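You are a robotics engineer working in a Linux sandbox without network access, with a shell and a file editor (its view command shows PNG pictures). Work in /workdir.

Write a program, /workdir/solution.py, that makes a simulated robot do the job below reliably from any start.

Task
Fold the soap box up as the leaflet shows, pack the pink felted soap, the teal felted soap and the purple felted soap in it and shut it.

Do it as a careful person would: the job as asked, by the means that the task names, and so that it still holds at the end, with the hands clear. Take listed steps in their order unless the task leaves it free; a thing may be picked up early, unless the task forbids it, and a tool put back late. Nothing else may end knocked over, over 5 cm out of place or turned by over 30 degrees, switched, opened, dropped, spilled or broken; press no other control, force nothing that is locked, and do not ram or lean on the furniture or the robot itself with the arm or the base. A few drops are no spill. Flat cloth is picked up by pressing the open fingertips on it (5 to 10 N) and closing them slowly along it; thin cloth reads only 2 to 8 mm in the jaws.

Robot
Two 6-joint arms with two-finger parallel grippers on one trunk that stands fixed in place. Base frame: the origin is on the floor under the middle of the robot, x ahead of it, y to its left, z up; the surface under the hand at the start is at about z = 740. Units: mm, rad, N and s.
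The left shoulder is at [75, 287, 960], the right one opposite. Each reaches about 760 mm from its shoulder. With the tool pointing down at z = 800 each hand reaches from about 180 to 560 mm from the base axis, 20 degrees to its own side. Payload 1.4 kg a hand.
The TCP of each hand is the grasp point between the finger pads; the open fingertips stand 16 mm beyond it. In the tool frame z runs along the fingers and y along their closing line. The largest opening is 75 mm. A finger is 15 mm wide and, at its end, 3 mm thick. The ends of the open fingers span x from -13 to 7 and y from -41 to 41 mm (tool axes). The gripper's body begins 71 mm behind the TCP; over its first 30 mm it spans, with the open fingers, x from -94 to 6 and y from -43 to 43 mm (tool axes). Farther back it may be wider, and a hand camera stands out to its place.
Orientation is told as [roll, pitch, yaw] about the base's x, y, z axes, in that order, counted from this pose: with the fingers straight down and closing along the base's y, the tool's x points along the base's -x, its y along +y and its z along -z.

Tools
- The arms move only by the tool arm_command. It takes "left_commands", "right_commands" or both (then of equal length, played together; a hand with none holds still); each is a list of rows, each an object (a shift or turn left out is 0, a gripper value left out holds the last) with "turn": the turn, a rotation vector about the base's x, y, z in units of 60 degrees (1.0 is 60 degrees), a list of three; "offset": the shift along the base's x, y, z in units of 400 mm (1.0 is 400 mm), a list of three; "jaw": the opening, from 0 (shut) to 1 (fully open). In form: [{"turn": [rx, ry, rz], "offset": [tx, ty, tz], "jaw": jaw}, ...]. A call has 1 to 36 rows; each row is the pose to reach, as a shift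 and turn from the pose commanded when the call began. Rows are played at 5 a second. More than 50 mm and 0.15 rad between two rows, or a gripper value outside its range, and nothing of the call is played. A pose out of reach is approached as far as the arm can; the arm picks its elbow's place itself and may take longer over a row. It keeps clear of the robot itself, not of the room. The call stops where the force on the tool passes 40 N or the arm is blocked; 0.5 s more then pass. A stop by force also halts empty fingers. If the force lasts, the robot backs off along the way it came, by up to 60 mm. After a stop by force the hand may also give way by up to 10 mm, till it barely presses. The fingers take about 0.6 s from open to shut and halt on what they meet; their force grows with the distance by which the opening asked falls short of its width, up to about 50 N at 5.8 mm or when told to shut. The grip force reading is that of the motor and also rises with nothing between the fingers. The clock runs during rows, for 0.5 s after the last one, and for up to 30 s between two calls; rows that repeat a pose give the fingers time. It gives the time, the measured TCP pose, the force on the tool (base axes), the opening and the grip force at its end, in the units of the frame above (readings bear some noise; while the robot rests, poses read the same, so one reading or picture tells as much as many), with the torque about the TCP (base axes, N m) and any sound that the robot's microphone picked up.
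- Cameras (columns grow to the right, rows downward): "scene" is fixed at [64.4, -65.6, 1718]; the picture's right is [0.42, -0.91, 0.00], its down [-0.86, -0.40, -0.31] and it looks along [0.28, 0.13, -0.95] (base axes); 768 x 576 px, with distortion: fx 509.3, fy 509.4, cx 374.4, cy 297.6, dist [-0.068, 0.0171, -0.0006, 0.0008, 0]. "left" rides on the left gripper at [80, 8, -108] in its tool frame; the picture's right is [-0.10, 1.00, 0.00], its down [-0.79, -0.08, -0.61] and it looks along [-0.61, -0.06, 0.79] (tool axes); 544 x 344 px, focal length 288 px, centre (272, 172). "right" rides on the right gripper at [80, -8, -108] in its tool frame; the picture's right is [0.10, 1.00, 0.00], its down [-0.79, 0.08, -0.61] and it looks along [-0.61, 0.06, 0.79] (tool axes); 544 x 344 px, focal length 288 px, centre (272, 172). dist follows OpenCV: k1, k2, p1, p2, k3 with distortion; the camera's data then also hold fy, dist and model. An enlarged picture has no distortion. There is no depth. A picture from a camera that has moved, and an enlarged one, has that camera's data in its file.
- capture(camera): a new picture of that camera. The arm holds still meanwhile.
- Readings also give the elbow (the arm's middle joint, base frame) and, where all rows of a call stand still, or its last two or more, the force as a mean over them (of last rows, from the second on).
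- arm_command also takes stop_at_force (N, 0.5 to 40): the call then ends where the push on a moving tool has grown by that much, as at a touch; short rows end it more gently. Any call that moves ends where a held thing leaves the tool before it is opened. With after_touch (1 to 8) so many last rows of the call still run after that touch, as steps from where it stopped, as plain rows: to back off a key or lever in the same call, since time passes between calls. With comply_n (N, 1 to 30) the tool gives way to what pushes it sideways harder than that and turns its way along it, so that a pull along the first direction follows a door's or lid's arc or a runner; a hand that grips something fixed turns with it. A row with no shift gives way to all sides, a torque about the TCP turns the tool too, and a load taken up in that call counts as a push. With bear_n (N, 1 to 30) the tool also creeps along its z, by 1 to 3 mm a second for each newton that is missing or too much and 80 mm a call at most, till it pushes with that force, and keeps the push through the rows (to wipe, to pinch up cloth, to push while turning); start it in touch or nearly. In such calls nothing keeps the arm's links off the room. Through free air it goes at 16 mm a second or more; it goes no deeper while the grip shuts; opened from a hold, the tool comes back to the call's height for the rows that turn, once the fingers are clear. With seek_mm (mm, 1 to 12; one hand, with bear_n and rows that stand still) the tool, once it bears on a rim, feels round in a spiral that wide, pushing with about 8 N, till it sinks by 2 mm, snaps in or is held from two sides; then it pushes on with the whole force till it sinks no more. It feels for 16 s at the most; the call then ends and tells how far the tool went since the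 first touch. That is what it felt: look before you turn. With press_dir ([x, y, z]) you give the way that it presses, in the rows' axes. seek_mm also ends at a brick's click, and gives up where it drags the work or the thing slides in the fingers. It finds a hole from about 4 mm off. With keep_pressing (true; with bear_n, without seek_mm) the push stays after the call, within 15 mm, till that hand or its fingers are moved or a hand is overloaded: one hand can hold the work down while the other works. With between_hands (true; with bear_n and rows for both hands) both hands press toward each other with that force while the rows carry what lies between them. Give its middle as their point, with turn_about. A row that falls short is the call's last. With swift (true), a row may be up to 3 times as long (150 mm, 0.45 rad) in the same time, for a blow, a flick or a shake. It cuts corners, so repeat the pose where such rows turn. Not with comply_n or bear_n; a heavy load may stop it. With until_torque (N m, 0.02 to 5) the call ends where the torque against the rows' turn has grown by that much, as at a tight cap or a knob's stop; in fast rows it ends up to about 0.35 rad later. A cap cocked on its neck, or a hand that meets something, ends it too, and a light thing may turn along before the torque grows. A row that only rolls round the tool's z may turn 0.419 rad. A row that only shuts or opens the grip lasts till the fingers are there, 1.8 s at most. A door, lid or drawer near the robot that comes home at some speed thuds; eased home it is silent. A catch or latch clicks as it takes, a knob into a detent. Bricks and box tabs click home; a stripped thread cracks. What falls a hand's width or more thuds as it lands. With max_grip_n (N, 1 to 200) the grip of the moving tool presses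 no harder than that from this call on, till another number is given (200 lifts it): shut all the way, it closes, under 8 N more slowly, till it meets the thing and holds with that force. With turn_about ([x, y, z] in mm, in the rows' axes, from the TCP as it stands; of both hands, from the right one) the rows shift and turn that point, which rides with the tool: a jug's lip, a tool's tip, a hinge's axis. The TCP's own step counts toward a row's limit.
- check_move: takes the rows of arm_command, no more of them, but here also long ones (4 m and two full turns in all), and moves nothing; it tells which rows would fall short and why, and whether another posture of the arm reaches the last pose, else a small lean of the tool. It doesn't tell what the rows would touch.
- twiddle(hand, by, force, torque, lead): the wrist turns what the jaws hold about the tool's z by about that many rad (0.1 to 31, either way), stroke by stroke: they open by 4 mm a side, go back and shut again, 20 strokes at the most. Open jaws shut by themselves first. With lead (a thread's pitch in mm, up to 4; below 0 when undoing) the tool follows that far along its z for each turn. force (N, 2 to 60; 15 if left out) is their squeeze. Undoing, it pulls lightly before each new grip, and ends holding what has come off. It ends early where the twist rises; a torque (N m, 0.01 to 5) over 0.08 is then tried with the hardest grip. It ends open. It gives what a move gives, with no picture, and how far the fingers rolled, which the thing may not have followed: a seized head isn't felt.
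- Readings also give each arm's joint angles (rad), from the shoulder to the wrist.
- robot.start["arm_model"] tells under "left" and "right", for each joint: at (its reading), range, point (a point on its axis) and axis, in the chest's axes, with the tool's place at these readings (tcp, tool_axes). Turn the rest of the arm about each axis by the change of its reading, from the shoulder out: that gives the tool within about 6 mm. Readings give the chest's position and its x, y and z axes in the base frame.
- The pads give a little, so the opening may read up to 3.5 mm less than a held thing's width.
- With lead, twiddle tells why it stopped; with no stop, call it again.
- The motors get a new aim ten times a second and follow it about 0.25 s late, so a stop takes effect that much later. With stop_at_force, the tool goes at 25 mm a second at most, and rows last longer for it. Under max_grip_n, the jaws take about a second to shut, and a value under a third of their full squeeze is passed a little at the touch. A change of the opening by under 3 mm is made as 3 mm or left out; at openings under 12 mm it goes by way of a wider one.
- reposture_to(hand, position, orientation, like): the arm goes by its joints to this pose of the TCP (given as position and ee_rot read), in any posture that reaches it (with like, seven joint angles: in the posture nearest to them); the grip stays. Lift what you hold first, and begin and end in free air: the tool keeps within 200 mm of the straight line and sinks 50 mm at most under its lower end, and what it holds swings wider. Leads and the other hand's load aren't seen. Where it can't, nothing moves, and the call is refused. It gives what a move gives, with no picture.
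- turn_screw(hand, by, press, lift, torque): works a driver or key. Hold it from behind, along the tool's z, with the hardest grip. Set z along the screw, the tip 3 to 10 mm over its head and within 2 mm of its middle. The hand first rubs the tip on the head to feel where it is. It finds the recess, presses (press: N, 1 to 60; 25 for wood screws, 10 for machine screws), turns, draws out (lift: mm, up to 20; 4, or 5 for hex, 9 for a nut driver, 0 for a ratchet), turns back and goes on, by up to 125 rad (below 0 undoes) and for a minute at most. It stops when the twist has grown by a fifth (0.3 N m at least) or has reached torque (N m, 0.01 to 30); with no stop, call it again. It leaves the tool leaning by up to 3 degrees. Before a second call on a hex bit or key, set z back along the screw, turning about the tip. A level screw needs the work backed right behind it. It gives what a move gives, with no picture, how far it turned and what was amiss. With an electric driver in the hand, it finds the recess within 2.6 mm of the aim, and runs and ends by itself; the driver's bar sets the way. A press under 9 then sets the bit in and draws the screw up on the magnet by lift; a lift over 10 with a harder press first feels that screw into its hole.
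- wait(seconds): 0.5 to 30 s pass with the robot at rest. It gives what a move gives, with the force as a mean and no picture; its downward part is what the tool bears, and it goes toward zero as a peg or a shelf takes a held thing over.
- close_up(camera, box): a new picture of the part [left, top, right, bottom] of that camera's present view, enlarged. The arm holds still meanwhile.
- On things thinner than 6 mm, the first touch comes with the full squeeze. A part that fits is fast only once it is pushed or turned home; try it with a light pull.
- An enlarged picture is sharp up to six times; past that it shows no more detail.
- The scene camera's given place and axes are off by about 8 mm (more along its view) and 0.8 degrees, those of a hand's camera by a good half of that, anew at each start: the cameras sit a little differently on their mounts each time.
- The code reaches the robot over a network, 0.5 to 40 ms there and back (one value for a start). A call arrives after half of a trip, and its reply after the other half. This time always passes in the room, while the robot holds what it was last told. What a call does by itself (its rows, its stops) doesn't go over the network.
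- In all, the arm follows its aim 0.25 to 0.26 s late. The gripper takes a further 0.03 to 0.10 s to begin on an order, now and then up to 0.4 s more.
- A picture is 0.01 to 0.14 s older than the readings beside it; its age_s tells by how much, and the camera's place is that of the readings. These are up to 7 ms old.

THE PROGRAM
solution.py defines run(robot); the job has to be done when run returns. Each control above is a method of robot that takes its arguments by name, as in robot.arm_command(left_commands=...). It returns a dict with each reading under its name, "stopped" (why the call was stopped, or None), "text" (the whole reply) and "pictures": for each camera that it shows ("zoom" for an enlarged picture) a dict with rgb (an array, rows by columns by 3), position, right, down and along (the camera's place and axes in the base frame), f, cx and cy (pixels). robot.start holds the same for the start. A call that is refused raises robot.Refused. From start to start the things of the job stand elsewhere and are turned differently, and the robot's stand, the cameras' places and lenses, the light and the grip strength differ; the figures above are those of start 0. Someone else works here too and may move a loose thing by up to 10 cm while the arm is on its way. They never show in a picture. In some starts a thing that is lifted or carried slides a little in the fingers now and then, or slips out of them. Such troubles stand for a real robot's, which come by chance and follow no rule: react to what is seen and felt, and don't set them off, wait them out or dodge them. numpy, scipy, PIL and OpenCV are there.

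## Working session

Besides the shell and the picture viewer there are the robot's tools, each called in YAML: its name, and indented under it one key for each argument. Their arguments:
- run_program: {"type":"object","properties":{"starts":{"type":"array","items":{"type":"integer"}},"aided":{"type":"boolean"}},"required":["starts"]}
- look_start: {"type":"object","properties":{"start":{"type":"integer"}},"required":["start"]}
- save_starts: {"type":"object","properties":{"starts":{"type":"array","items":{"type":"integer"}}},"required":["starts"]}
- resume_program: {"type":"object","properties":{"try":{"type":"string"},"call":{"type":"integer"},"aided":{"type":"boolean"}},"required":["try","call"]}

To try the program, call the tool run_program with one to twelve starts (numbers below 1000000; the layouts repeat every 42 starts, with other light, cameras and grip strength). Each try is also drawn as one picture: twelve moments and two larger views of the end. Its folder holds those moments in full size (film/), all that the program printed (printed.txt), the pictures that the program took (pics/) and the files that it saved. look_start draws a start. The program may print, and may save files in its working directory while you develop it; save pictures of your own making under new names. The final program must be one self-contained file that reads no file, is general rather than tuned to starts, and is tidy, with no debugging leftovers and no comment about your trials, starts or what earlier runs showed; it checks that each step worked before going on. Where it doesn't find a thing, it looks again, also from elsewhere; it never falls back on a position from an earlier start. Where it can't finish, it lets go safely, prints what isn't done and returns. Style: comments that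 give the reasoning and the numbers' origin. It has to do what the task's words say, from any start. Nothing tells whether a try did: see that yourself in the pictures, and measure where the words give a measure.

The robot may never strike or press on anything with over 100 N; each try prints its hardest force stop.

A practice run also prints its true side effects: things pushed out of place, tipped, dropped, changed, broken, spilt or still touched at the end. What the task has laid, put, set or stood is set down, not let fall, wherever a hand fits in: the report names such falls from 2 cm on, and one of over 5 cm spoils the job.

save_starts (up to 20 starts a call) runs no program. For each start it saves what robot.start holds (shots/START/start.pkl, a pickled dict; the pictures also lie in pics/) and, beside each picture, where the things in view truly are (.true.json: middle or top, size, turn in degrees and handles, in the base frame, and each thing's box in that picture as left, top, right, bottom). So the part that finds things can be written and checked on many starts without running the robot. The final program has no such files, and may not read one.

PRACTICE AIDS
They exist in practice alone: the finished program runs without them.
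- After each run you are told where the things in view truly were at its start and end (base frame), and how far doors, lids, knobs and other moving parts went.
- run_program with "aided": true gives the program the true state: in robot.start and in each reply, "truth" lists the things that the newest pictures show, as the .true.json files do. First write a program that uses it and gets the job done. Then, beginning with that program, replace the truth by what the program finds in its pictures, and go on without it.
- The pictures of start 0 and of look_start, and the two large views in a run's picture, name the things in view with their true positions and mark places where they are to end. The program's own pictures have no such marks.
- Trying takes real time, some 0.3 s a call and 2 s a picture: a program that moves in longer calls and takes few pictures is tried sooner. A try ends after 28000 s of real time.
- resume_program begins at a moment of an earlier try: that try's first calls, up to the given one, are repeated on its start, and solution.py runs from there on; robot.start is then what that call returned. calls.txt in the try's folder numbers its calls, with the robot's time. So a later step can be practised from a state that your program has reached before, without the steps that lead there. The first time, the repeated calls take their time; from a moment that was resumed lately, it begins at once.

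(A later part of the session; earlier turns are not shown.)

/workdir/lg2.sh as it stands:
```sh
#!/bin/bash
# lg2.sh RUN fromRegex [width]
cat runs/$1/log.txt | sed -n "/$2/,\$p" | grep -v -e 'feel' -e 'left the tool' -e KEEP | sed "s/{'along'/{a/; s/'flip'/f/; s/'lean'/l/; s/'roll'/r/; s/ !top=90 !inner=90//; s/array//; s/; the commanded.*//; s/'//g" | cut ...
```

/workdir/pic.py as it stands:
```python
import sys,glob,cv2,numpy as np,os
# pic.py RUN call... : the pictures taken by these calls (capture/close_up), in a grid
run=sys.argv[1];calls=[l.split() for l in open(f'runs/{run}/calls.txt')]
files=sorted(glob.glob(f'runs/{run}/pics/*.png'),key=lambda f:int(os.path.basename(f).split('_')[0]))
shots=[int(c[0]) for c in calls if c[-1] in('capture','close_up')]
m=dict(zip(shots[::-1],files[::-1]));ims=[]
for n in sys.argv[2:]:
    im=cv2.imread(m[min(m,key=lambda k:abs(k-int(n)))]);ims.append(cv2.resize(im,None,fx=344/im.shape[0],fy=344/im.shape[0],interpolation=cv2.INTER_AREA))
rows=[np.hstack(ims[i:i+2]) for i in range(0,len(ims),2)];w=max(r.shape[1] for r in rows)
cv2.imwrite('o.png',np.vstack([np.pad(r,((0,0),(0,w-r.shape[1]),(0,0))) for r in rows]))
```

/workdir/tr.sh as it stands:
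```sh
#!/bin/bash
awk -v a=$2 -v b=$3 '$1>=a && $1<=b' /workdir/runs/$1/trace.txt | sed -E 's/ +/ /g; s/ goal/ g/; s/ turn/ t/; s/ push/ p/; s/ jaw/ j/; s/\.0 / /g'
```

View /workdir/o.png

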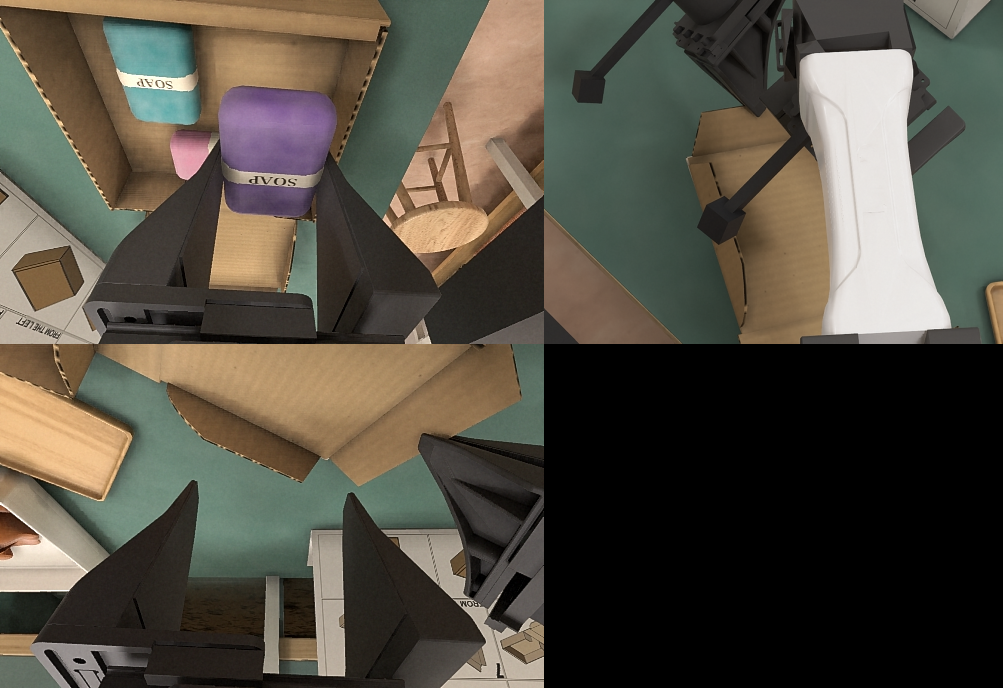

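```bash
cd /workdir && ./lg2.sh 099_start4 'STEP 11' 170 | head -24; echo ======; ./lg2.sh 099_start12 'STEP 11' 170 | head -44
```

```text
STEP 11 packing the soaps
  spots (80, ([ 301., -273.])) (59, array([ 385., -263.])) (69, array([ 469., -254.]))
plan the pink soap 12.3 right {f: 1, l: -24, rolls: (0, 8), turned: 0}
  soap pink 20.9 [ 297. -272.] 97.5 expected [ 301. -273.] 97.5 [([301.0, -274.0, 755.0], -83.0)]
  spots (81, ([ 301., -273.])) (59, array([ 385., -263.])) (69, array([ 469., -254.]))
plan the pink soap 12.3 right {f: 1, l: -24, rolls: (0, 8), turned: 0}
  soap pink 6.9 [ 297. -274.] 97.5 expected [ 301. -273.] 97.5 [([301.0, -274.0, 755.0], -83.0)]
  spots (81, ([ 301., -273.])) (59, array([ 385., -264.])) (69, array([ 469., -254.]))
plan the pink soap 12.3 right {f: 1, l: -24, rolls: (0, 8), turned: 0}
  soap pink 15.0 [ 297. -273.] 97.5 expected [ 301. -273.] 97.5 [([301.0, -274.0, 755.0], -83.0)]
  spots (81, ([ 301., -273.])) (59, array([ 385., -263.])) (69, array([ 469., -254.]))
plan the pink soap 12.3 right {f: 1, l: -24, rolls: (0, 8), turned: 0}
  soap pink 5.9 [ 441. -240.] 60.0 expected [ 301. -273.] 97.5 [([301.0, -274.0, 755.0], -83.0)]
  spots (81, ([ 301., -273.])) (59, array([ 385., -263.])) (69, array([ 469., -254.]))
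plan the pink soap 12.3 right {f: 1, l: -24, rolls: (0, 8), turned: 0}
  soap pink 13.6 [ 297. -272.] 97.5 expected [ 301. -273.] 97.5 [([301.0, -274.0, 755.0], -83.0)]
  spots (81, ([ 301., -273.])) (59, array([ 386., -265.])) (70, array([ 469., -254.]))
plan the pink soap 12.3 right {f: 1, l: -24, rolls: (0, 8), turned: 0}
  soap pink 5.1 [ 453. -241.] 115.0 expected [ 301. -273.] 97.5 [([301.0, -274.0, 755.0], -83.0)]
  spots (81, ([ 301., -273.])) (59, array([ 385., -263.])) (69, array([ 469., -254.]))
plan the pink soap 12.3 right {f: 1, l: -24, rolls: (0, 8), turned: 0}
  soap pink 8.3 [ 296. -273.] 97.5 expected [ 301. -273.] 97.5 [([301.0, -274.0, 755.0], -83.0)]
  spots (80, ([ 301., -273.])) (59, array([ 385., -263.])) (69, array([ 469., -254.]))
plan the pink soap 12.3 right {f: 1, l: -24, rolls: (0, 8), turned: 0}
======
STEP 11 packing the soaps
  spots (83, ([ 366., -338.])) (63, array([ 366., -254.])) (70, array([ 369., -169.]))
plan the pink soap 12.3 right {f: 1, l: -24, rolls: (0, 8), turned: 0}
  soap pink 66.3 [ 368. -338.] -2.5 expected [ 366. -338.] 0.0 [([365.0, -338.0, 755.0], -1.0)]
1490   seen 388 126 -4  0.86 | (384 128 -4) 
  soap pink 73.2 [381.5 162.9] -2.5 expected [386.5 159.9] -4.5 [([383.0, 162.0, 831.0], -4.0)]
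  soap pink 76.7 [397.  165.2] -5.0 expected [391.  167.2] -4.5 [([391.0, 167.0, 754.0], -4.0)]
  spots (81, ([394., 164.])) (62, array([ 366., -254.])) (70, array([ 368., -168.]))
plan the teal soap 18.7 right {f: 1, l: -24, rolls: (0, 0), turned: 0}
  soap teal 64.5 [ 367. -255.] -5.0 expected [ 366. -254.] -5.0 [([366.0, -253.0, 755.0], -1.0)]
MISHAP 1515 the teal soap has slipped
1520   seen 387 123 -4  0.90 | (384 128 -4) 
  spots (81, ([394., 164.])) (63, array([ 439., -148.])) (71, array([ 368., -168.]))
plan the purple soap 18.3 left {f: -1, l: 0, rolls: (0, 0), turned: 0}
  soap purple 67.4 [ 392. -179.] 2.5 expected [ 368. -168.] 5.0 [([366.0, -167.0, 755.0], 0.0)]
MISHAP 1523 a pose is out of reach
1528   seen 387 123 -4  0.90 | (384 128 -4) 
  spots (81, ([394., 164.])) (63, array([ 437., -149.])) (71, array([ 368., -168.]))
plan the purple soap 18.3 left {f: -1, l: 0, rolls: (0, 0), turned: 0}
  soap purple 68.6 [ 392. -180.] 0.0 expected [ 368. -168.] 5.0 [([366.0, -167.0, 755.0], 0.0)]
MISHAP 1535 a pose is out of reach
1539   seen 387 123 -4  0.90 | (384 128 -4) 
  spots (81, ([394., 164.])) (63, array([ 439., -151.])) (71, array([ 368., -173.]))
plan the purple soap 18.7 right {f: 1, l: -24, rolls: (0, 0), turned: 0}
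  soap purple 71.2 [ 368. -173.] 2.5 expected [ 368. -173.] 0.0 [([366.0, -173.0, 755.0], 3.0)]
MISHAP 1553 the purple soap has slipped
1558   seen 387 123 -4  0.90 | (384 128 -4) 
  spots (81, ([394., 164.])) (66, array([ 441., -149.])) (71, array([ 365., -169.]))
plan the purple soap 18.3 left {f: -1, l: 0, rolls: (0, 0), turned: 0}
  soap purple 69.2 [ 395. -178.] 15.0 expected [ 365. -169.] 5.0 [([363.0, -168.0, 755.0], 9.0)]
MISHAP 1561 a pose is out of reach
GIVEUP a pose is out of reach
```

```bash
cd /workdir && ./lg2.sh 099_start33 'STEP 11' 150 | head -60; echo ======; ./lg2.sh 099_start7 'STEP 11' 150 | head -42
```

```text
STEP 11 packing the soaps
  TEXT 1038 ["left hand out of reach, approached as far as the arm can: row 9 (row 9: the arm would meet the robots body; short by 7.0 mm and 0.017 ra
MISHAP 1040 a move was cut short
1045   seen 399 124 -7  !FW=87 0.88 | (400 122 -7) 
  spots (78, ([ 514., -316.])) (44, array([ 596., -310.])) (59, array([ 684., -315.]))
plan the pink soap 12.3 right {f: 1, l: -24, rolls: (0, 8), turned: 0}
  soap pink 69.9 [ 513. -311.] 90.0 expected [ 514. -316.] 92.5 [([515.0, -318.0, 755.0], -89.0)]
1077   seen 400 124 -7  !FW=87 0.83 | (400 122 -7) 
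  soap pink 65.6 [393.9 167.1] -7.5 expected [401.9 165.1] -6.6 [([392.0, 164.0, 838.0], 175.0)]
  soap pink 55.1 [414.4 165.1] -5.0 expected [404.4 165.1] -6.6 [([403.0, 163.0, 754.0], 175.0)]
  spots (77, ([404., 164.])) (38, array([ 600., -316.])) (59, array([ 684., -315.]))
plan the teal soap 13.0 right {f: -1, l: 24, rolls: (0, 0), turned: 180}
  soap teal 69.6 [ 614. -331.] 90.0 expected [ 600. -316.] 102.5 [([600.0, -316.0, 755.0], -89.0)]
MISHAP 1113 a pose is out of reach
1117   seen 399 124 -7  !FW=87 0.88 | (400 121 -7) 
  spots (77, ([404., 164.])) (51, array([ 598., -313.])) (61, array([ 682., -312.]))
plan the teal soap 12.3 right {f: 1, l: -24, rolls: (-8, 0), turned: 0}
  soap teal 56.1 [ 600. -310.] 95.0 expected [ 598. -313.] 87.5 [([600.0, -316.0, 755.0], -89.0)]
1140   seen 399 124 -7  !FW=87 0.84 | (400 121 -7) 
  soap teal 59.2 [427.3  85.8] 82.5 expected [430.3  95.8] 83.4 [([428.0, 87.0, 833.0], -98.0)]
  soap teal 53.8 [428.9  97.2] 87.5 expected [430.9  91.2] 83.4 [([430.0, 91.0, 754.0], -99.0)]
  spots (75, ([404., 164.])) (58, array([430.,  91.])) (59, array([ 684., -314.]))
plan the purple soap 38.3 right [30, -1]
  soap purple 79.2 [ 690. -315.] 90.0 expected [ 684. -314.] 100.0 [([685.0, -314.0, 755.0], -89.0)]
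  spots (75, ([404., 164.])) (57, array([430.,  91.])) (65, array([ 617., -330.]))
plan the purple soap 14.5 right {f: 1, l: -12, rolls: (-8, 0), turned: 0}
  soap purple 75.5 [ 626. -333.] 92.5 expected [ 617. -330.] 102.5 [([618.0, -330.0, 755.0], -84.0)]
MISHAP 1170 a pose is out of reach
1175   seen 399 124 -7  !FW=87 0.88 | (400 121 -7) 
  spots (75, ([404., 164.])) (58, array([430.,  91.])) (64, array([ 616., -330.]))
plan the purple soap 14.5 right {f: 1, l: -12, rolls: (-8, 0), turned: 0}
  soap purple 75.2 [ 625. -333.] 92.5 expected [ 616. -330.] 102.5 [([617.0, -330.0, 755.0], -85.0)]
MISHAP 1185 a pose is out of reach
1190   seen 399 124 -7  !FW=87 0.88 | (400 121 -7) 
  spots (75, ([404., 164.])) (57, array([430.,  91.])) (65, array([ 617., -330.]))
plan the purple soap 14.5 right {f: 1, l: -12, rolls: (-8, 0), turned: 0}
  soap purple 73.6 [ 625. -332.] 92.5 expected [ 617. -330.] 100.0 [([619.0, -330.0, 755.0], -85.0)]
MISHAP 1199 a pose is out of reach
GIVEUP a pose is out of reach
======
STEP 11 packing the soaps
  spots (82, ([ 469., -190.])) (61, array([ 550., -181.])) (69, array([ 637., -172.]))
plan the pink soap 20.9 right {f: 1, l: -12, rolls: (0, 0), turned: 0}
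  soap pink 77.5 [ 468. -190.] 95.0 expected [ 469. -190.] 95.0 [([469.0, -190.0, 755.0], -84.0)]
985   seen 406 126 -1  0.81 | (407 131 -1) 
  soap pink 75.9 [366.8  98.6] 87.5 expected [367.8 100.6] 89.1 [([364.0, 100.0, 836.0], -90.0)]
  soap pink 72.8 [370.6  98.7] 90.0 expected [370.6  97.7] 89.1 [([369.0, 98.0, 754.0], -91.0)]
  spots (78, ([368.,  97.])) (61, array([ 550., -181.])) (69, array([ 637., -172.]))
plan the pink soap 18.3 left {f: -1, l: 0, rolls: (0, 0), turned: 180}
  soap pink 82.2 [368.  91.] 90.0 expected [368.  97.] 90.0 [([369.0, 98.0, 754.0], -91.0)]
1010   seen 405 127 -1  0.82 | (405 131 -1) 
  soap pink 73.6 [409.7 166.6] 0.0 expected [406.7 166.6] -1.0 [([409.0, 171.0, 837.0], -2.0)]
  soap pink 81.2 [403.8 166.7] -2.5 expected [405.8 167.7] -1.0 [([404.0, 173.0, 754.0], -2.0)]
  spots (79, ([403., 170.])) (61, array([ 550., -181.])) (69, array([ 637., -172.]))
plan the teal soap 12.3 right {f: 1, l: -24, rolls: (-8, 0), turned: 0}
  soap teal 57.5 [ 549. -176.] 95.0 expected [ 550. -181.] 97.5 [([554.0, -181.0, 755.0], -84.0)]
1035   seen 403 126 -1  0.80 | (405 131 -1) 
  soap teal 63.4 [435.9  90.2] 87.5 expected [437.9  98.2] 88.7 [([439.0, 92.0, 834.0], -89.0)]
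  soap teal 40.1 [427.4 110.7] 170.0 expected [437.4  96.7] 88.7 [([439.0, 99.0, 754.0], -90.0)]
  spots (78, ([403., 170.])) (58, array([436.,  95.])) (69, array([ 636., -171.]))
plan the teal soap 19.0 left {f: 1, l: 0, rolls: (0, 0), turned: 0}
  soap teal 67.2 [438.  94.] 92.5 expected [436.  95.] 85.0 [([439.0, 99.0, 754.0], -90.0)]
MISHAP 1060 the teal soap has slipped
1065   seen 406 128 -1  0.87 | (405 131 -1) 
  spots (78, ([403., 170.])) (59, array([436.,  97.])) (69, array([ 636., -171.]))
plan the teal soap 19.6 left {f: 1, l: 0, rolls: (0, 0), turned: 0}
  soap teal 67.3 [438.  95.] 92.5 expected [436.  97.] 87.5 [([438.0, 100.0, 754.0], -84.0)]
MISHAP 1078 the teal soap has slipped
1083   seen 405 129 -1  0.87 | (405 131 -1) 
  spots (78, ([403., 170.])) (60, array([433.,  99.])) (69, array([ 636., -171.]))
plan the teal soap 19.6 left {f: 1, l: 0, rolls: (0, 0), turned: 0}
  soap teal 68.5 [435.  97.] 85.0 expected [433.  99.] 85.0 [([436.0, 103.0, 754.0], -91.0)]
1097   seen 406 127 -1  0.82 | (405 131 -2) 
  soap teal 72.0 [439.1 101.4] 90.0 expected [437.1 100.4] 88.8 [([439.0, 105.0, 835.0], -88.0)]
  soap teal 69.2 [442.1  96.7] 92.5 expected [440.1  97.7] 88.8 [([443.0, 101.0, 754.0], -87.0)]
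  spots (78, ([403., 170.])) (59, array([441.,  99.])) (69, array([ 637., -172.]))
plan the purple soap 49.8 right [30, 1]
  soap purple 79.2 [ 633. -175.] 95.0 expected [ 637. -172.] 100.0 [([638.0, -172.0, 755.0], -84.0)]
  spots (78, ([403., 170.])) (59, array([441.,  99.])) (68, array([ 588., -178.]))
plan the purple soap 57.5 right [30, 1]
  soap purple 77.5 [ 591. -178.] 100.0 expected [ 588. -178.] 100.0 [([590.0, -178.0, 755.0], -83.0)]
  spots (78, ([403., 170.])) (59, array([441.,  99.])) (69, array([ 566., -182.]))
```

```bash
cd /workdir && grep -n "def find_soap" -B3 -A48 src/c_find.py; grep -n "KEEP s10" runs/099_start4/log.txt; grep -n "KEEP s10" runs/099_start*/log.txt | sed 's/.*start//; s/.log.txt.*call//' | tr '\n' ';'; python3 pic.py 099_start4 886 890
```

```text
118-    return np.c_[x, np.full(len(x), 8)]
119-
120-
121:def find_soap(view, colour, z, near=None):
122-    """Searches for a soap whose middle is at height z: on all the bench, or within 120 mm of `near`."""
123-    ring = np.array([(x * a, y * b) for x, y in ((37, 12), (34, 20), (26, 24)) for a in (-1, 1) for b in (-1, 1)])
124-    # It is rounded like a pebble: widest at half height.
125-    pebble = np.vstack([np.c_[ring * k, np.full(len(ring), h)] for k, h in ((1, -3), (1, 3), (0.85, 10))])
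126-
127-    def search(area, at, yaws):
128-        def outlines(yaw):
129-            points = area.shadow(pebble @ turn(EZ, yaw).T + [*at, z]) - at
130-            return [cv2.convexHull(points.astype(np.float32))[:, 0]]
131-
132-        return area.search(colour, yaws, outlines, 8)
133-
134-    area = Map(view, (480, -80), (380, 560), 4, z) if near is None else Map(view, near, (160, 160), 4, z)
135-    rough = search(area, area.corner + vec(*area.seen.shape) * 2, range(0, 180, 15))
136-    return search(Map(view, rough.xy, (60, 60), 1, z), rough.xy, rough.yaw + np.arange(-20, 21, 2.5))
287:KEEP s10 call 885 cpu 45
12 1476 cpu 67;13 1075 cpu 46;14 1067 cpu 42;16 1103 cpu 77;18 1150 cpu 86;23 973 cpu 66;24 923 cpu 46;33 1017 cpu 37;37 892 cpu 43;4 885 cpu 45;7 975 cpu 57;
```

```bash
cd /workdir && ./tr.sh 099_start12 1505 1516 | cut -c1-150; grep "TEXT 15[0-6]" runs/099_start12/log.txt | cut -c1-330;  ./tr.sh 099_start7 1050 1061 | cut -c1-150; grep "TEXT 10[5-7]" runs/099_start7/log.txt | cut -c1-330
```

```text
1505 move_soap r g 8.9 -381.8 45 off -3.6 -1.4 -1.6 t 0.2 0.7 -0.1 F 0 0 0 p 0.3 0.2 0.2 j 66/65.6 0N |2|
1509 move_soap r g 8.9 -381.8 15 off -2.3 -0.2 -2.1 t -0.3 0.3 0 F 0 0 0 p -0.4 -0.1 1.7 j 66/65.6 0N |3|
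1510 move_soap r g 8.9 -381.8 15 off -2.4 0.4 -2.1 t -0.3 0.3 0.2 F 0 0 0 p -0.3 -0.2 1.6 j 0/48.8 16N |2|
1511 move_soap r g 8.9 -381.8 95 off -1.2 -1 -1.9 t -0.4 0.4 -0.1 F 0 0 0 p -0.3 0.1 1.2 j 0/48.8 17N |5|
1516 back_off r g 33.5 -25.1 91.8 off -0.1 0 -0.8 t -0 -0.1 -0.1 F 0 0 0 p -0 -0.1 0.2 j 0/0 44N |4|
  TEXT 1512 ['stopped in row 7 (right hand): the held thing left the tool']
  TEXT 1549 ['stopped in row 7 (right hand): the held thing left the tool']
1050 move_soap l g 35.6 -31.7 45 off -3.1 1.6 0.8 t -0 0.5 0 F 0 0 0 p 0.5 -0.4 -0.8 j 66/65.7 0N |2|
1054 move_soap l g 35.6 -31.7 15 off -3.4 -0.6 -4.2 t 0.1 0.2 0.2 F 0 0 0 p 0 0.6 1.7 j 66/65.7 0N |7|
1055 move_soap l g 35.6 -31.7 15 off -3 -0.7 -4.6 t 0.1 0.2 0.3 F 0 0 0 p -0.1 0.6 1.9 j 0/48.2 19N |2|
1059 move_soap l g 35.6 -31.7 95 off -1.4 1.1 -2.4 t 0.2 0.6 -0.1 F 0 0 0 p 0 0 0.7 j 0/0 19N |3|
1061 back_off l g 34 -27.1 87.6 off 0.6 1.4 0.3 t -0.2 0 -0 F 0 0 0 p -0.1 -0.3 -0.2 j 0/0 19N |2|
  TEXT 1056 ['stopped in row 7 (left hand): the held thing left the tool']
  TEXT 1074 ['stopped in row 6 (left hand): the held thing left the tool']
```

View /workdir/o.png

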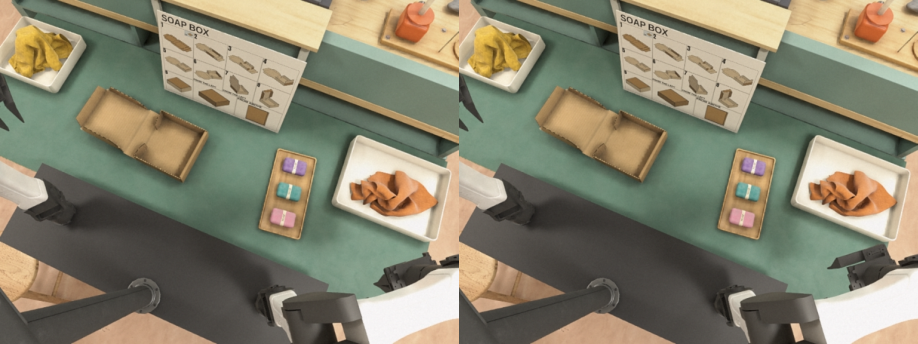

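```bash
cd /workdir && sed -n 1,75p src/c_find.py; sed -n 1,75p src/b_see.py
```

```text
# ---------------------------------------------------------------- finding things

# Colours as the logarithms of red and of blue over green, after the white balance.
CHROMA = {"bench": (-0.2, -0.12), "card": (0.17, -0.33), "paper": (0.06, -0.1),
          "pink": (0.31, 0.08), "teal": (-0.43, -0.02), "purple": (0.2, 0.32)}
SOAPS = ("pink", "teal", "purple")
SOAP_SIZE = vec(74, 48, 23)
Spot = namedtuple("Spot", "quality xy yaw")


class Map:
    """A view redrawn on the level plane at height z, in cells of `step` mm; rows run along x."""

    def __init__(self, view, centre, half, step, z=TABLE):
        self.eye, self.z, self.step, self.corner = view.p, z, step, vec(*centre) - half
        axes = [np.arange(c, c + 2 * h + 1, step) for c, h in zip(self.corner, half)]
        px = view.project(np.stack(np.meshgrid(*axes, [z], indexing="ij"), -1)[:, :, 0])
        self.seen = view.shows(px)
        rgb = np.log(np.nan_to_num([view.sample(view.rgb[..., k], px) for k in range(3)]) + 2)
        self.distance = {name: np.hypot(rgb[0] - rgb[1] - r, rgb[2] - rgb[1] - b) for name, (r, b) in CHROMA.items()}

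    def likeness(self, colour):
        """1 where this colour is the nearest; 0 where another is or nothing is seen."""
        others = np.min([d for name, d in self.distance.items() if name != colour], 0)
        return np.clip(0.5 + (np.minimum(others, 0.25) - self.distance[colour]) / 0.1, 0, 1) * self.seen

    def shadow(self, x):
        """Where the camera sees these points on the plane."""
        return (self.eye + (x - self.eye) * (self.z - self.eye[2]) / (x[:, 2:] - self.eye[2]))[:, :2]

    def outlines(self, box):
        return [self.shadow(np.c_[PANELS[name][3], np.zeros(len(PANELS[name][3]))] @ R.T + t)
                for name, (R, t) in box.placed().items()]

    def drawn(self, polygons, corner, shape):
        image = np.zeros(shape, np.float32)
        for polygon in polygons:
            cv2.fillPoly(image, [np.rint((polygon - corner)[:, ::-1] / self.step * 8).astype(np.int32)], 1, shift=3)
        return image

    def search(self, colour, yaws, outlines, rim, bench_before=False):
        """The best place for a shape of this colour with a rim (mm) of other colours round it, or of bench before it.

        `outlines` gives the shape's polygons about its origin for a yaw.
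        """
        own = self.likeness(colour).astype(np.float32)
        wrong = 1 - self.likeness("bench").astype(np.float32) if bench_before else own
        ring = cv2.getStructuringElement(cv2.MORPH_ELLIPSE, (2 * int(rim / self.step) + 1,) * 2)
        ring[:len(ring) // 2] *= not bench_before
        best = Spot(-2, None, None)
        for yaw in yaws:
            polygons = outlines(yaw)
            n = int((abs(np.vstack(polygons)).max() + rim) / self.step) + 2
            shape = self.drawn(polygons, -n * self.step, (2 * n + 1,) * 2)
            border = cv2.dilate(shape, ring) - shape
            fit = (cv2.filter2D(own, -1, shape / shape.sum(), borderType=cv2.BORDER_CONSTANT)
                   - cv2.filter2D(wrong, -1, border / border.sum()))
            if fit.max() > best.quality:
                best = Spot(fit.max(), self.corner + self.step * vec(*np.unravel_index(fit.argmax(), fit.shape)), yaw)
        return best


def bench_map(view):
    return Map(view, (480, 100), (380, 640), 4)


def rectangle(low, high, yaw):
    corners = vec(low, (high[0], low[1]), high, (low[0], high[1]))
    return corners @ turn(EZ, yaw)[:2, :2].T


def find_box(view, box):
    """Searches the bench for the card, folded as `box` is."""


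# ---------------------------------------------------------------- seeing the card

def edge_samples(step=3.0):
    """Points along the panels' borders: panel, place, outward normal and, on a crease, its name."""
    rows = []
    for name in NAMES:
        corners = np.array(PANELS[name][3], float)
        for a, b in zip(corners, np.roll(corners, -1, 0)):
            length = np.linalg.norm(b - a)
            along = (b - a) / length
            normal = vec(along[1], -along[0])
            for s in np.arange(2, length - 1.9, step):
                x = a + along * s
                met = [n for n in NAMES if inside(PANELS[n][3], (x + normal * 0.4)[None])[0]]
                crease = 0 if not met else NAMES.index(name if PANELS[name][0] == met[0] else met[0])
                rows.append([NAMES.index(name), *x, *normal, crease])
    rows = np.array(rows)
    return rows[:, 0].astype(int), rows[:, 1:3], rows[:, 3:5], rows[:, 5].astype(int)


EDGE_PANEL, EDGE_AT, EDGE_OUT, EDGE_CREASE = edge_samples()
MOVES_WITH = {n: np.array([n in lineage(m) for m in NAMES]) for n in NAMES[1:]}


# The unknowns: the box's x, y and yaw; each arm's errors, and every camera's shift and turn on its mount.
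ERRORS = {"left": slice(3, 21), "right": slice(21, 39), "scene": slice(39, 45)}
UNKNOWNS = 45


def white_balance(views):
    """Gains that give the bench the green that it has in neutral light: under any cast, it is the least red."""
    rgb = np.vstack([gaussian_filter(view.raw[:280] if view.q is not None else view.raw, (1.5, 1.5, 0)).reshape(-1, 3)
                     for view in views]) + 1
    rgb = rgb[rgb[:, 1] > 0.4 * np.percentile(rgb[:, 1], 85)]
    red = np.log(rgb[:, 0] / rgb[:, 1])
    return vec(92, 113, 100) / np.median(rgb[red < np.percentile(red, 8) + 0.1], 0)


class View:
    """A picture and its camera: "scene", or a hand's with the joint readings q. The bench begins at x = `edge`."""

    def __init__(self, picture, camera, gains, edge, q=None, flex=0):
        self.camera, self.q = camera, None if q is None else q + flex
        self.raw, self.edge, self.arms = np.asarray(picture["rgb"], np.float32), edge, None
        self.covered = np.zeros(self.raw.shape[:2], np.uint8)
        self.focal = vec(picture["f"], picture.get("fy", picture["f"]))
        self.centre = vec(picture["cx"], picture["cy"])
        self.dist = picture.get("dist")
        u, _, vt = np.linalg.svd(np.array([picture["right"], picture["down"], picture["along"]], float).T)
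        self.p, self.R = vec(*picture["position"]), u @ vt
        p, R = (np.zeros(3), np.eye(3)) if q is None else forward(camera, q, NO_ERRORS)
        self.mount = R.T @ (self.p - p), R.T @ self.R
        self.balance(gains)

    def balance(self, gains):
        rgb = (self.raw * gains).astype(np.float32)
        # Where red is burnt out but blue is far from it, red is at least as strong as on card.
        burnt = (self.raw[..., 0] > 250) & (self.raw[..., 2] < 225)
        rgb[burnt, 0] = np.maximum(rgb[burnt, 0], 1.18 * rgb[burnt, 1])
        self.rgb = gaussian_filter(rgb, (0.7, 0.7, 0))
        # Red less green is above zero on card and below on the table, in light and in shade.
        self.tan = self.rgb[..., 0] - self.rgb[..., 1]
        self.light = self.rgb[..., 0] + self.rgb[..., 1] + 8

    def correct(self, state, jitter=np.zeros(6)):
        """Puts the camera where the known errors have it; returns how it moves with each of them."""
        errors = state[ERRORS[self.camera]]
        p, R = (np.zeros(3), np.eye(3)) if self.q is None else forward(self.camera, self.q, errors)
        self.p = p + R @ (self.mount[0] + errors[-6:-3]) + jitter[:3]
        self.R = rot(jitter[3:]) @ R @ rot(errors[-3:]) @ self.mount[1]
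        on_mount = np.kron(np.eye(2), R)
        return on_mount if self.q is None else np.c_[error_effects(self.camera, self.q, self.p, errors), on_mount]
```

```bash
cd /workdir && sed -n 885,894p runs/099_start4/calls.txt | tr '\n' ';'; python3 pic.py 099_start4 888 892 896 900; sed -n 885,1150p runs/099_start4/calls.txt | grep -c capture;  ./lg2.sh 099_start4 'STEP 11' 170 | grep -v -e spots -e "plan the" | tail -22
```

```text
885 1686.8 s close_up;886 1687.9 s capture;887 1694.5 s arm_command;888 1694.6 s capture;889 1699.9 s arm_command;890 1700.0 s capture;891 1705.5 s arm_command;892 1705.5 s capture;893 1710.9 s arm_command;894 1710.9 s capture;118
  soap pink 14.9 [ 298. -274.] 95.0 expected [ 301. -273.] 97.5 [([301.0, -274.0, 755.0], -83.0)]
  soap pink 14.1 [ 298. -273.] 97.5 expected [ 301. -273.] 97.5 [([301.0, -274.0, 755.0], -83.0)]
  soap pink 11.3 [ 297. -274.] 97.5 expected [ 301. -273.] 97.5 [([301.0, -274.0, 755.0], -83.0)]
  soap pink 6.9 [ 298. -273.] 100.0 expected [ 301. -273.] 97.5 [([301.0, -274.0, 755.0], -83.0)]
  soap pink 14.3 [ 298. -272.] 95.0 expected [ 301. -273.] 97.5 [([301.0, -274.0, 755.0], -83.0)]
  soap pink 14.2 [ 298. -273.] 97.5 expected [ 301. -273.] 97.5 [([301.0, -274.0, 755.0], -83.0)]
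  soap pink 15.5 [ 297. -273.] 97.5 expected [ 301. -273.] 97.5 [([301.0, -274.0, 755.0], -83.0)]
  soap pink 11.8 [ 297. -273.] 97.5 expected [ 301. -273.] 97.5 [([301.0, -274.0, 755.0], -83.0)]
  soap pink 20.1 [ 297. -273.] 97.5 expected [ 301. -273.] 97.5 [([301.0, -274.0, 755.0], -83.0)]
  soap pink 15.8 [ 298. -274.] 95.0 expected [ 301. -273.] 97.5 [([301.0, -274.0, 755.0], -83.0)]
  soap pink 21.1 [ 297. -272.] 97.5 expected [ 301. -273.] 97.5 [([301.0, -274.0, 755.0], -83.0)]
  soap pink 5.9 [ 440. -238.] 55.0 expected [ 301. -273.] 97.5 [([301.0, -274.0, 755.0], -83.0)]
  soap pink 14.4 [ 297. -273.] 97.5 expected [ 301. -273.] 97.5 [([301.0, -274.0, 755.0], -83.0)]
  soap pink 6.6 [ 283. -275.] 105.0 expected [ 301. -273.] 97.5 [([301.0, -274.0, 755.0], -83.0)]
MISHAP 1120 the soaps will not go in
1125   seen 380 133 -4   0.88 | (381 135 -4) 
  soap pink 13.6 [ 297. -273.] 97.5 expected [ 301. -273.] 97.5 [([301.0, -274.0, 755.0], -83.0)]
  soap pink 35.9 [ 298. -273.] 97.5 expected [ 301. -273.] 97.5 [([301.0, -274.0, 755.0], -83.0)]
1142   seen 381 135 -4   0.84 | (381 135 -4) 
  soap pink 68.9 [375.7 171.3] -5.0 expected [377.7 171.3] -4.2 [([376.0, 171.0, 835.0], 177.0)]
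MISHAP 1150 a pose is out of reach
GIVEUP a pose is out of reach
```

View /workdir/o.png

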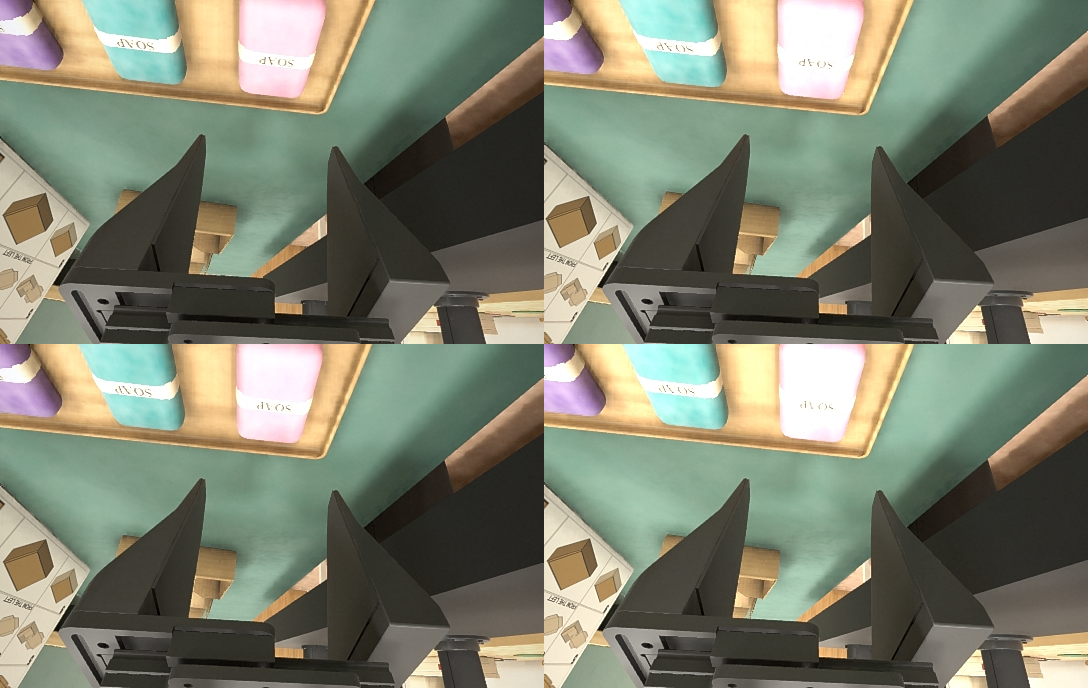

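```bash
cd /workdir && sed -n 1036,1046p runs/099_start7/calls.txt | tr '\n' ';'; python3 pic.py 099_start7 1044 1036; for s in 4 7 10 12 13 16 33 37; do echo == $s; grep -B1 "MISHAP.*cut short" runs/099_start$s/log.txt | grep -v -e MISHAP -e '^--' | cut -c1-230; done; grep -A12 CRASH runs/099_start16/log.txt | cut -c1-150 | tail -8; grep -h -B3 "MISHAP 750" runs/099_start4/log.txt | cut -c1-150
```

```text
1036 1956.8 s capture;1037 1958.7 s arm_command;1038 1959.6 s arm_command;1039 1960.3 s arm_command;1040 1961.2 s arm_command;1041 1961.9 s arm_command;1042 1962.9 s arm_command;1043 1964.2 s arm_command;1044 1966.2 s arm_command;1045 1966.2 s capture;1046 1971.5 s arm_command;== 4
  TEXT 753 ['the left forearm leant on something, up to 34 N', 'stopped in row 13 (left hand): the arm was blocked']
== 7
  TEXT 678 ['right hand out of reach, approached as far as the arm can: row 29 (row 29: the arm is stretched; short by 9.0 mm and 0.017 rad)']
== 10
  TEXT 536 ["right hand out of reach, approached as far as the arm can: row 2 (row 2: the arm would meet the robot's body; short by 7.0 mm and 0.017 rad)"]
  TEXT 571 ["right hand out of reach, approached as far as the arm can: row 1 (row 1: the arm would meet the robot's body; short by 5.0 mm and 0.017 rad)"]
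  TEXT 621 ["right hand out of reach, approached as far as the arm can: row 3 (row 3: the arm would meet the robot's body; short by 4.0 mm and 0.017 rad)"]
  TEXT 653 ["right hand out of reach, approached as far as the arm can: row 3 (row 3: the arm would meet the robot's body; short by 3.0 mm and 0.017 rad)"]
== 12
  TEXT 74 ['stopped in row 5 (left hand): the force on the tool passed its limit at 40 N (the readings are from after the stop)']
== 13
  TEXT 596 ['left hand out of reach, approached as far as the arm can: row 26 (row 26: the arm would meet the other arm; short by 5.0 mm and 0.0 rad)', 'heard: click, click']
== 16
  TEXT 219 ['stopped in row 4 (left hand): the force on the tool passed its limit at 40 N (the readings are from after the stop)']
  TEXT 238 ['stopped in row 4 (left hand): the force on the tool passed its limit at 40 N (the readings are from after the stop)']
== 33
  TEXT 49 ['stopped in row 3 (right hand): the force on the tool passed its limit at 40 N (the readings are from after the stop)']
  TEXT 1038 ["left hand out of reach, approached as far as the arm can: row 9 (row 9: the arm would meet the robot's body; short by 7.0 mm and 0.017 rad)"]
== 37
  TEXT 195 ['stopped in row 3 (left hand): the force on the tool passed its limit at 40 N (the readings are from after the stop)']
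    ~~~~~~~~~^^^^^^^^^^^
  File "solution.py", line 2411, in calibrate
    rig.travel(hand, poses[int(share * len(poses))], jaw=75)
                     ~~~~~^^^^^^^^^^^^^^^^^^^^^^^^^
IndexError: list index out of range

MISHAP 21 list index out of range
 edge 268.0 0.7 [688. 236.] 2
STEP 9 the far wing
plan the far wing 7.5 left {'along': 215, 'flip': -1, 'lean': 0, 'roll': 35}
750   seen 431 125 -14   0.85 | (432 131 -13) 
MISHAP 750 a pose is out of reach
```

View /workdir/o.png

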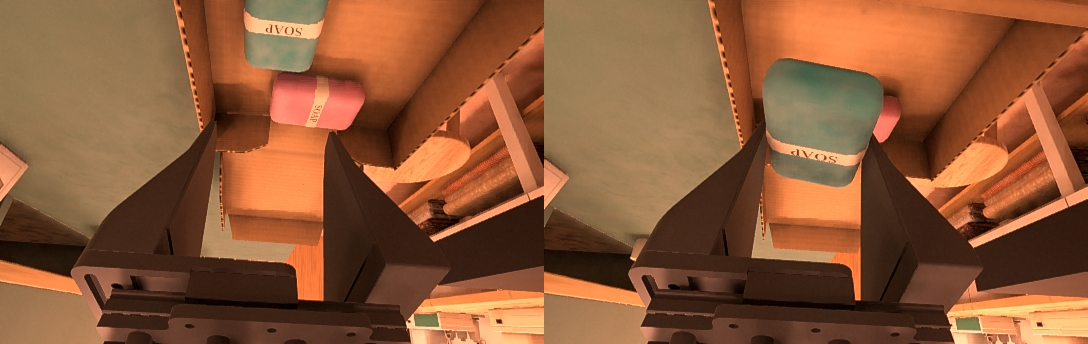

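```bash
cd /workdir && ./tr.sh 099_start12 70 74 | cut -c1-140;  ./tr.sh 099_start16 215 219| cut -c1-140; ./tr.sh 099_start33 45 49| cut -c1-140; ./tr.sh 099_start37 191 195| cut -c1-140; echo; ./tr.sh 099_start4 744 760| cut -c1-140; grep -n -B12 -A6 "MISHAP 750" runs/099_start4/log.txt | grep -v feel | cut -c1-150; sed -n 748,760p runs/099_start4/calls.txt | tr '\n' ';'
```

```text
70 prise l g -92 0 1.4 off 0.1 -2.3 0.6 t -0.6 0.2 0.1 F 0 0 -4 p 0.2 0.3 -4.4 j 60/60.8 0N |5|
71 prise l g -87.5 0 1.9 off 0.1 -2.6 -2.4 t -1 0.7 -0.5 F 3 -0 -22 p 2.6 0 -20.5 j 60/60.8 0N |23|
72 feel l g -87.5 0 1.9 off 0.4 -2.9 -0.3 t -1.1 0.6 -0.5 F 3 -0 -22 p 2.9 0 -21.9 j 60/60.8 0N |24|
73 prise l g -87.5 0 1.9 off -1 -3 -0.5 t -1.4 0.9 -0.5 F 3 -0 -22 p 3.1 0 -22 j 0/51.6 7N |24|
216 flatten l g -36.8 0 2.5 off 1.3 -1.5 0.7 t -0.3 -0.5 -0.6 F 0 0 -22 p 0.2 0.1 -22.5 j 75/74.9 0N |23|
217 flatten l g -36.8 0 3.2 off 1.5 -0.8 0.1 t -0 -0.5 -0.4 F 0.5 -0 -22 p 0.5 0.1 -22.1 j 75/74.5 0N |21|
218 flatten l g -36.8 0 4 off 0.1 -0.3 0.6 t 0.3 -0.1 -0.1 F 1 -0 -22 p 1 0.1 -22.3 j 75/74.2 0N |23|
45 prise r g -87.6 -30 1.9 off -0.6 0.9 0.1 t 0.4 0.4 -0 F 3 0 -22 p 3 0 -22.1 j 61/60.8 1N |25|
46 prise r g -87.6 -30 1.9 off 0.7 0.6 0.1 t 0.4 0.3 -0 F 3 0 -22 p 2.8 0.1 -22.1 j 0/57.6 10N |24|
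47 prise r g -76.8 -30 2.8 off 1.1 0.2 0.2 t -0.2 -1.2 -0.1 F 3 0 -22 p 3.1 0 -22.1 j 0/57.2 8N |22|
191 prise l g 79.5 -60 3.1 off 2.2 -4.4 0.5 t -1 -0.2 -0.3 F -3 0 -22 p -3 0.3 -22 j 0/52.6 11N |22|
193 prise l g 79.5 -60 3.3 off 2.2 -3.9 -0.3 t -1.2 0 -0.4 F -3 0 -22 p -3.2 0.2 -21.5 j 0/51.9 8N |22|

744 draw_out l g -71 215.2 70.3 off 0.7 -0.3 -0.7 t 0.2 0.2 -0.2 F 0 0 0 p -0.1 0 0.3 j 75/75.1 0N |2|
756 back_off l g 87.1 222.4 122.5 off -0.9 1.9 -1.9 t -0 0.1 0.2 F 0 0 0 p 0.1 -0.3 0.5 j 75/75.1 0N |11|
757 draw_out l g 87.1 222.4 122.5 off -2.1 1.4 -4.2 t -0.2 0.5 0.2 F 0 0 0 p 0.1 -0.2 1.1 j 75/75.1 0N |5|
232-  TEXT 718 ['stopped in row 7 (left hand): the held thing left the tool']
233-730   seen 430 126 -14 NW=71  0.86 | (432 130 -13) NW=72
234-plan the near wing 18.1 left {'along': 215, 'flip': 1, 'lean': -15, 'roll': 35}
238-741 flat 160 [41.5  6.1] [21.4 12.7] (432 131 -13 tilt 6) NW=161
239-747   seen 429 125 -14 NW=97  0.89 | (432 131 -13) back=7 NW=96
240-KEEP s8 call 747 cpu 36
241-STEP 9 the far wing
242-plan the far wing 7.5 left {'along': 215, 'flip': -1, 'lean': 0, 'roll': 35}
243-750   seen 431 125 -14   0.85 | (432 131 -13) 
244:MISHAP 750 a pose is out of reach
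245-752   seen 429 125 -14 FW=24  0.86 | (432 131 -13) 
246-plan the far wing 5.5 left {'along': 200, 'flip': -1, 'lean': 7, 'roll': 35}
247-  TEXT 753 ['the left forearm leant on something, up to 34 N', 'stopped in row 13 (left hand): the arm was blocked']
248-MISHAP 755 a move was cut short
249-759   seen 429 125 -14  !FW=24 0.87 | (432 131 -13) 
250-plan the far wing 5.3 left {'along': 200, 'flip': -1, 'lean': 7, 'roll': 35}
748 1442.7 s arm_command;749 1442.8 s close_up;750 1442.8 s capture;751 1446.8 s arm_command;752 1446.8 s close_up;753 1450.8 s arm_command;754 1451.5 s reposture_to;755 1452.3 s reposture_to;756 1453.0 s arm_command;757 1454.2 s arm_command;758 1457.3 s arm_command;759 1457.4 s close_up;760 1461.3 s arm_command;
```

```bash
cd /workdir && ./lg2.sh 099_start10 'STEP 6' 140 | head -75
```

```text
STEP 6 the front wall
plan the top 4.5 left {a: -15, f: -1, l: 0, r: 35}
348   seen 359 250 -7  !FFE=78 !FBE=102 0.91 | (359 249 -6) 
R top l -1 0 9 14N,10,9 12N,9,8 7N,9,7 9N,8,6 9N,7,4
375   seen 360 253 -7 top=13 !NBE=105 !FFE=78 !FBE=102 0.92 | (359 252 -6) top=9 inner=6
plan the top 4.5 left {a: -15, f: -1, l: 0, r: 35}
R top l -1 0 7 10N,7,6 7N,7,5 8N,6,4 7N,5,2 8N,2,-1
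402   seen 361 257 -7 top=22 !inner=0 !NBE=105 !FFE=78 !FBE=102 0.92 | (361 256 -6) top=11 inner=14
plan the top 4.5 left {a: -15, f: -1, l: 0, r: 35}
R top l -1 0 5 8N,6,3 8N,4,1 8N,3,-1 8N,1,-5 10N,-2,-9
429   seen 361 261 -6 top=37 !inner=0 !NBE=105 !FFE=78 !FBE=102 0.92 | (361 260 -6) inner=27
plan the front wall 7.7 right {a: 0, f: 1, l: 15, r: 35} {tilt: 30, away: 90, spin: 30} {tilt: 43, away: 60, spin: 220, across: 1, slope: 0}
433   seen 359 260 -6  !top=37 !inner=0 !NBE=105 !FFE=78 !FBE=102 0.90 | (361 260 -6) 
448 carried (361 260 -6) front=69 top=9 inner=16 far=78 FFE=84
455 touch [-15.   19.5] (362 261 -6) front=40 top=13 inner=33 FFE=78
459 roll 45 51 [ 0.8 11.7] 3 2 (363 262 -5) front=46
461 roll 30 44 [ 0.3 15.1] 3 2 (363 262 -5) front=55
463 roll 15 38 [ 2.2 17.4] 3 2 (363 262 -5) front=69 FFE=84
465 roll 5 33 [ 4.1 20.3] 3 2 (363 262 -5) front=84 FFE=88
467 roll 0 26 [ 3.2 25.2] 4 2 (363 262 -5) front=88 top=3
470 roll 0 19 [ 4.4 26.4] 8 2 (363 262 -5) top=-4 inner=30
475 roll 0 13 [ 8.  28.4] 16 2 (363 262 -5) inner=24
MISHAP 487 a hand does not get to its place
496   seen 357 280 -7 front=54 top=8 inner=14 !NFE=91 !NBE=105 !far=87 !FFE=78 !FBE=102 0.86 | (358 276 -7) near=82 NFE=84
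497   seen 357 280 -7  !NFE=91 !front=54 !top=8 !inner=14 !NBE=105 !far=87 !FFE=78 !FBE=102 0.86 | (358 276 -7) 
room 1 9.2 20 (([370., 185.]), 0.0)
plan moving the box 17.6 left {a: 0, f: 1, l: 0, r: 35}
501   seen 356 279 -7  !NFE=91 !top=8 !inner=14 !NBE=105 !far=87 !FBE=102 0.83 | (358 276 -7) front=51 top=2 inner=26 FFE=78
515   seen 373 178 -0 near=86 !NFE=91 !top=8 !inner=14 !NBE=105 !far=87 !FBE=102 0.77 | (375 176 0) 
plan the front wall 7.8 right {a: 0, f: -1, l: 32, r: 35} {tilt: 30, away: 90, spin: 60} {tilt: 25, away: 45, spin: 365, across: 1, slope: 0
518   seen 373 178 -0  !top=8 !inner=14 !NBE=105 !far=87 !FBE=102 0.79 | (375 176 0) near=85
529 touch [ 3.3 31.9] (375 176 0) NFE=87 front=74 FFE=85
531 touch [11.2 34.6] (375 176 0) front=82 FFE=88
533 touch [17.4 35.6] (375 176 0) NFE=89 front=89 FFE=89
  TEXT 536 ["right hand out of reach, approached as far as the arm can: row 2 (row 2: the arm would meet the robots body; short by 7.0 mm an
MISHAP 538 a move was cut short
547   seen 375 208 -1 front=54 top=10 inner=16 !NBE=105 !far=87 !FFE=78 !FBE=102 0.86 | (377 206 -1) 
plan the front wall 7.8 right {a: 0, f: -1, l: 32, r: 35} {tilt: 30, away: 90, spin: 60} {tilt: 15, away: 30, spin: 30, across: 1, slope: 0}
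550   seen 374 209 -1  !top=10 !inner=16 !NBE=105 !far=87 !FBE=102 0.81 | (377 206 -1) front=52 top=4 FFE=78
561 touch [ 3.2 34.1] (377 206 -1) front=74 FFE=85
563 touch [ 2.7 25.7] (377 206 -1) 
568 roll 45 51 [ 9.2 32.7] 8 0 (377 206 -1) front=80 FFE=87
  TEXT 571 ["right hand out of reach, approached as far as the arm can: row 1 (row 1: the arm would meet the robots body; short by 5.0 mm an
MISHAP 573 a move was cut short
584   seen 376 238 -2 front=52 top=10 inner=16 !NBE=105 !far=87 !FFE=78 !FBE=102 0.88 | (378 235 -2) 
585   seen 377 238 -2  !front=52 !top=10 !inner=16 !NBE=105 !far=87 !FFE=78 !FBE=102 0.88 | (378 235 -2) 
room 2 9.2 20 (([370., 185.]), 0.0)
plan moving the box 18.9 left {a: 0, f: 1, l: 0, r: 35}
589   seen 376 238 -2  !top=10 !inner=16 !NBE=105 !far=87 !FBE=102 0.80 | (378 235 -2) front=52 top=1 FFE=78
602   seen 372 181 -0 near=86 !top=10 !inner=16 !NBE=105 !far=87 !FBE=102 0.78 | (372 179 0) 
plan the front wall 8.5 right {a: 0, f: -1, l: 32, r: 35} {tilt: 30, away: 90, spin: 60} {tilt: 35, away: 75, spin: 415, across: 1, slope: 0
605   seen 370 183 -0  !top=10 !inner=16 !NBE=105 !far=87 !FBE=102 0.82 | (372 179 0) 
616 touch [ 1.2 31.3] (372 179 0) front=75 FFE=86
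619 roll 45 51 [ 3.8 29.3] 7 0 (372 179 0) front=77
  TEXT 621 ["right hand out of reach, approached as far as the arm can: row 3 (row 3: the arm would meet the robots body; short by 4.0 mm an
MISHAP 623 a move was cut short
632   seen 372 208 -2 front=50 top=11 inner=17 !NBE=105 !far=87 !FFE=78 !FBE=102 0.86 | (373 206 -1) 
plan the front wall 9.1 right {a: 0, f: -1, l: 32, r: 35} {tilt: 30, away: 90, spin: 60} {tilt: 25, away: 30, spin: 190, across: 1, slope: 0
635   seen 372 209 -2  !top=11 !inner=17 !NBE=105 !far=87 !FBE=102 0.84 | (373 206 -1) front=52 inner=24 FFE=78
646 touch [ 3.6 33.4] (373 206 -1) front=76 FFE=86
648 touch [ 9.7 35.1] (373 206 -1) front=83 FFE=88
650 touch [17.  35.8] (373 206 -1) NFE=91 front=91 top=3 FFE=91
  TEXT 653 ["right hand out of reach, approached as far as the arm can: row 3 (row 3: the arm would meet the robots body; short by 3.0 mm an
MISHAP 655 a move was cut short
GIVEUP a move was cut short
```

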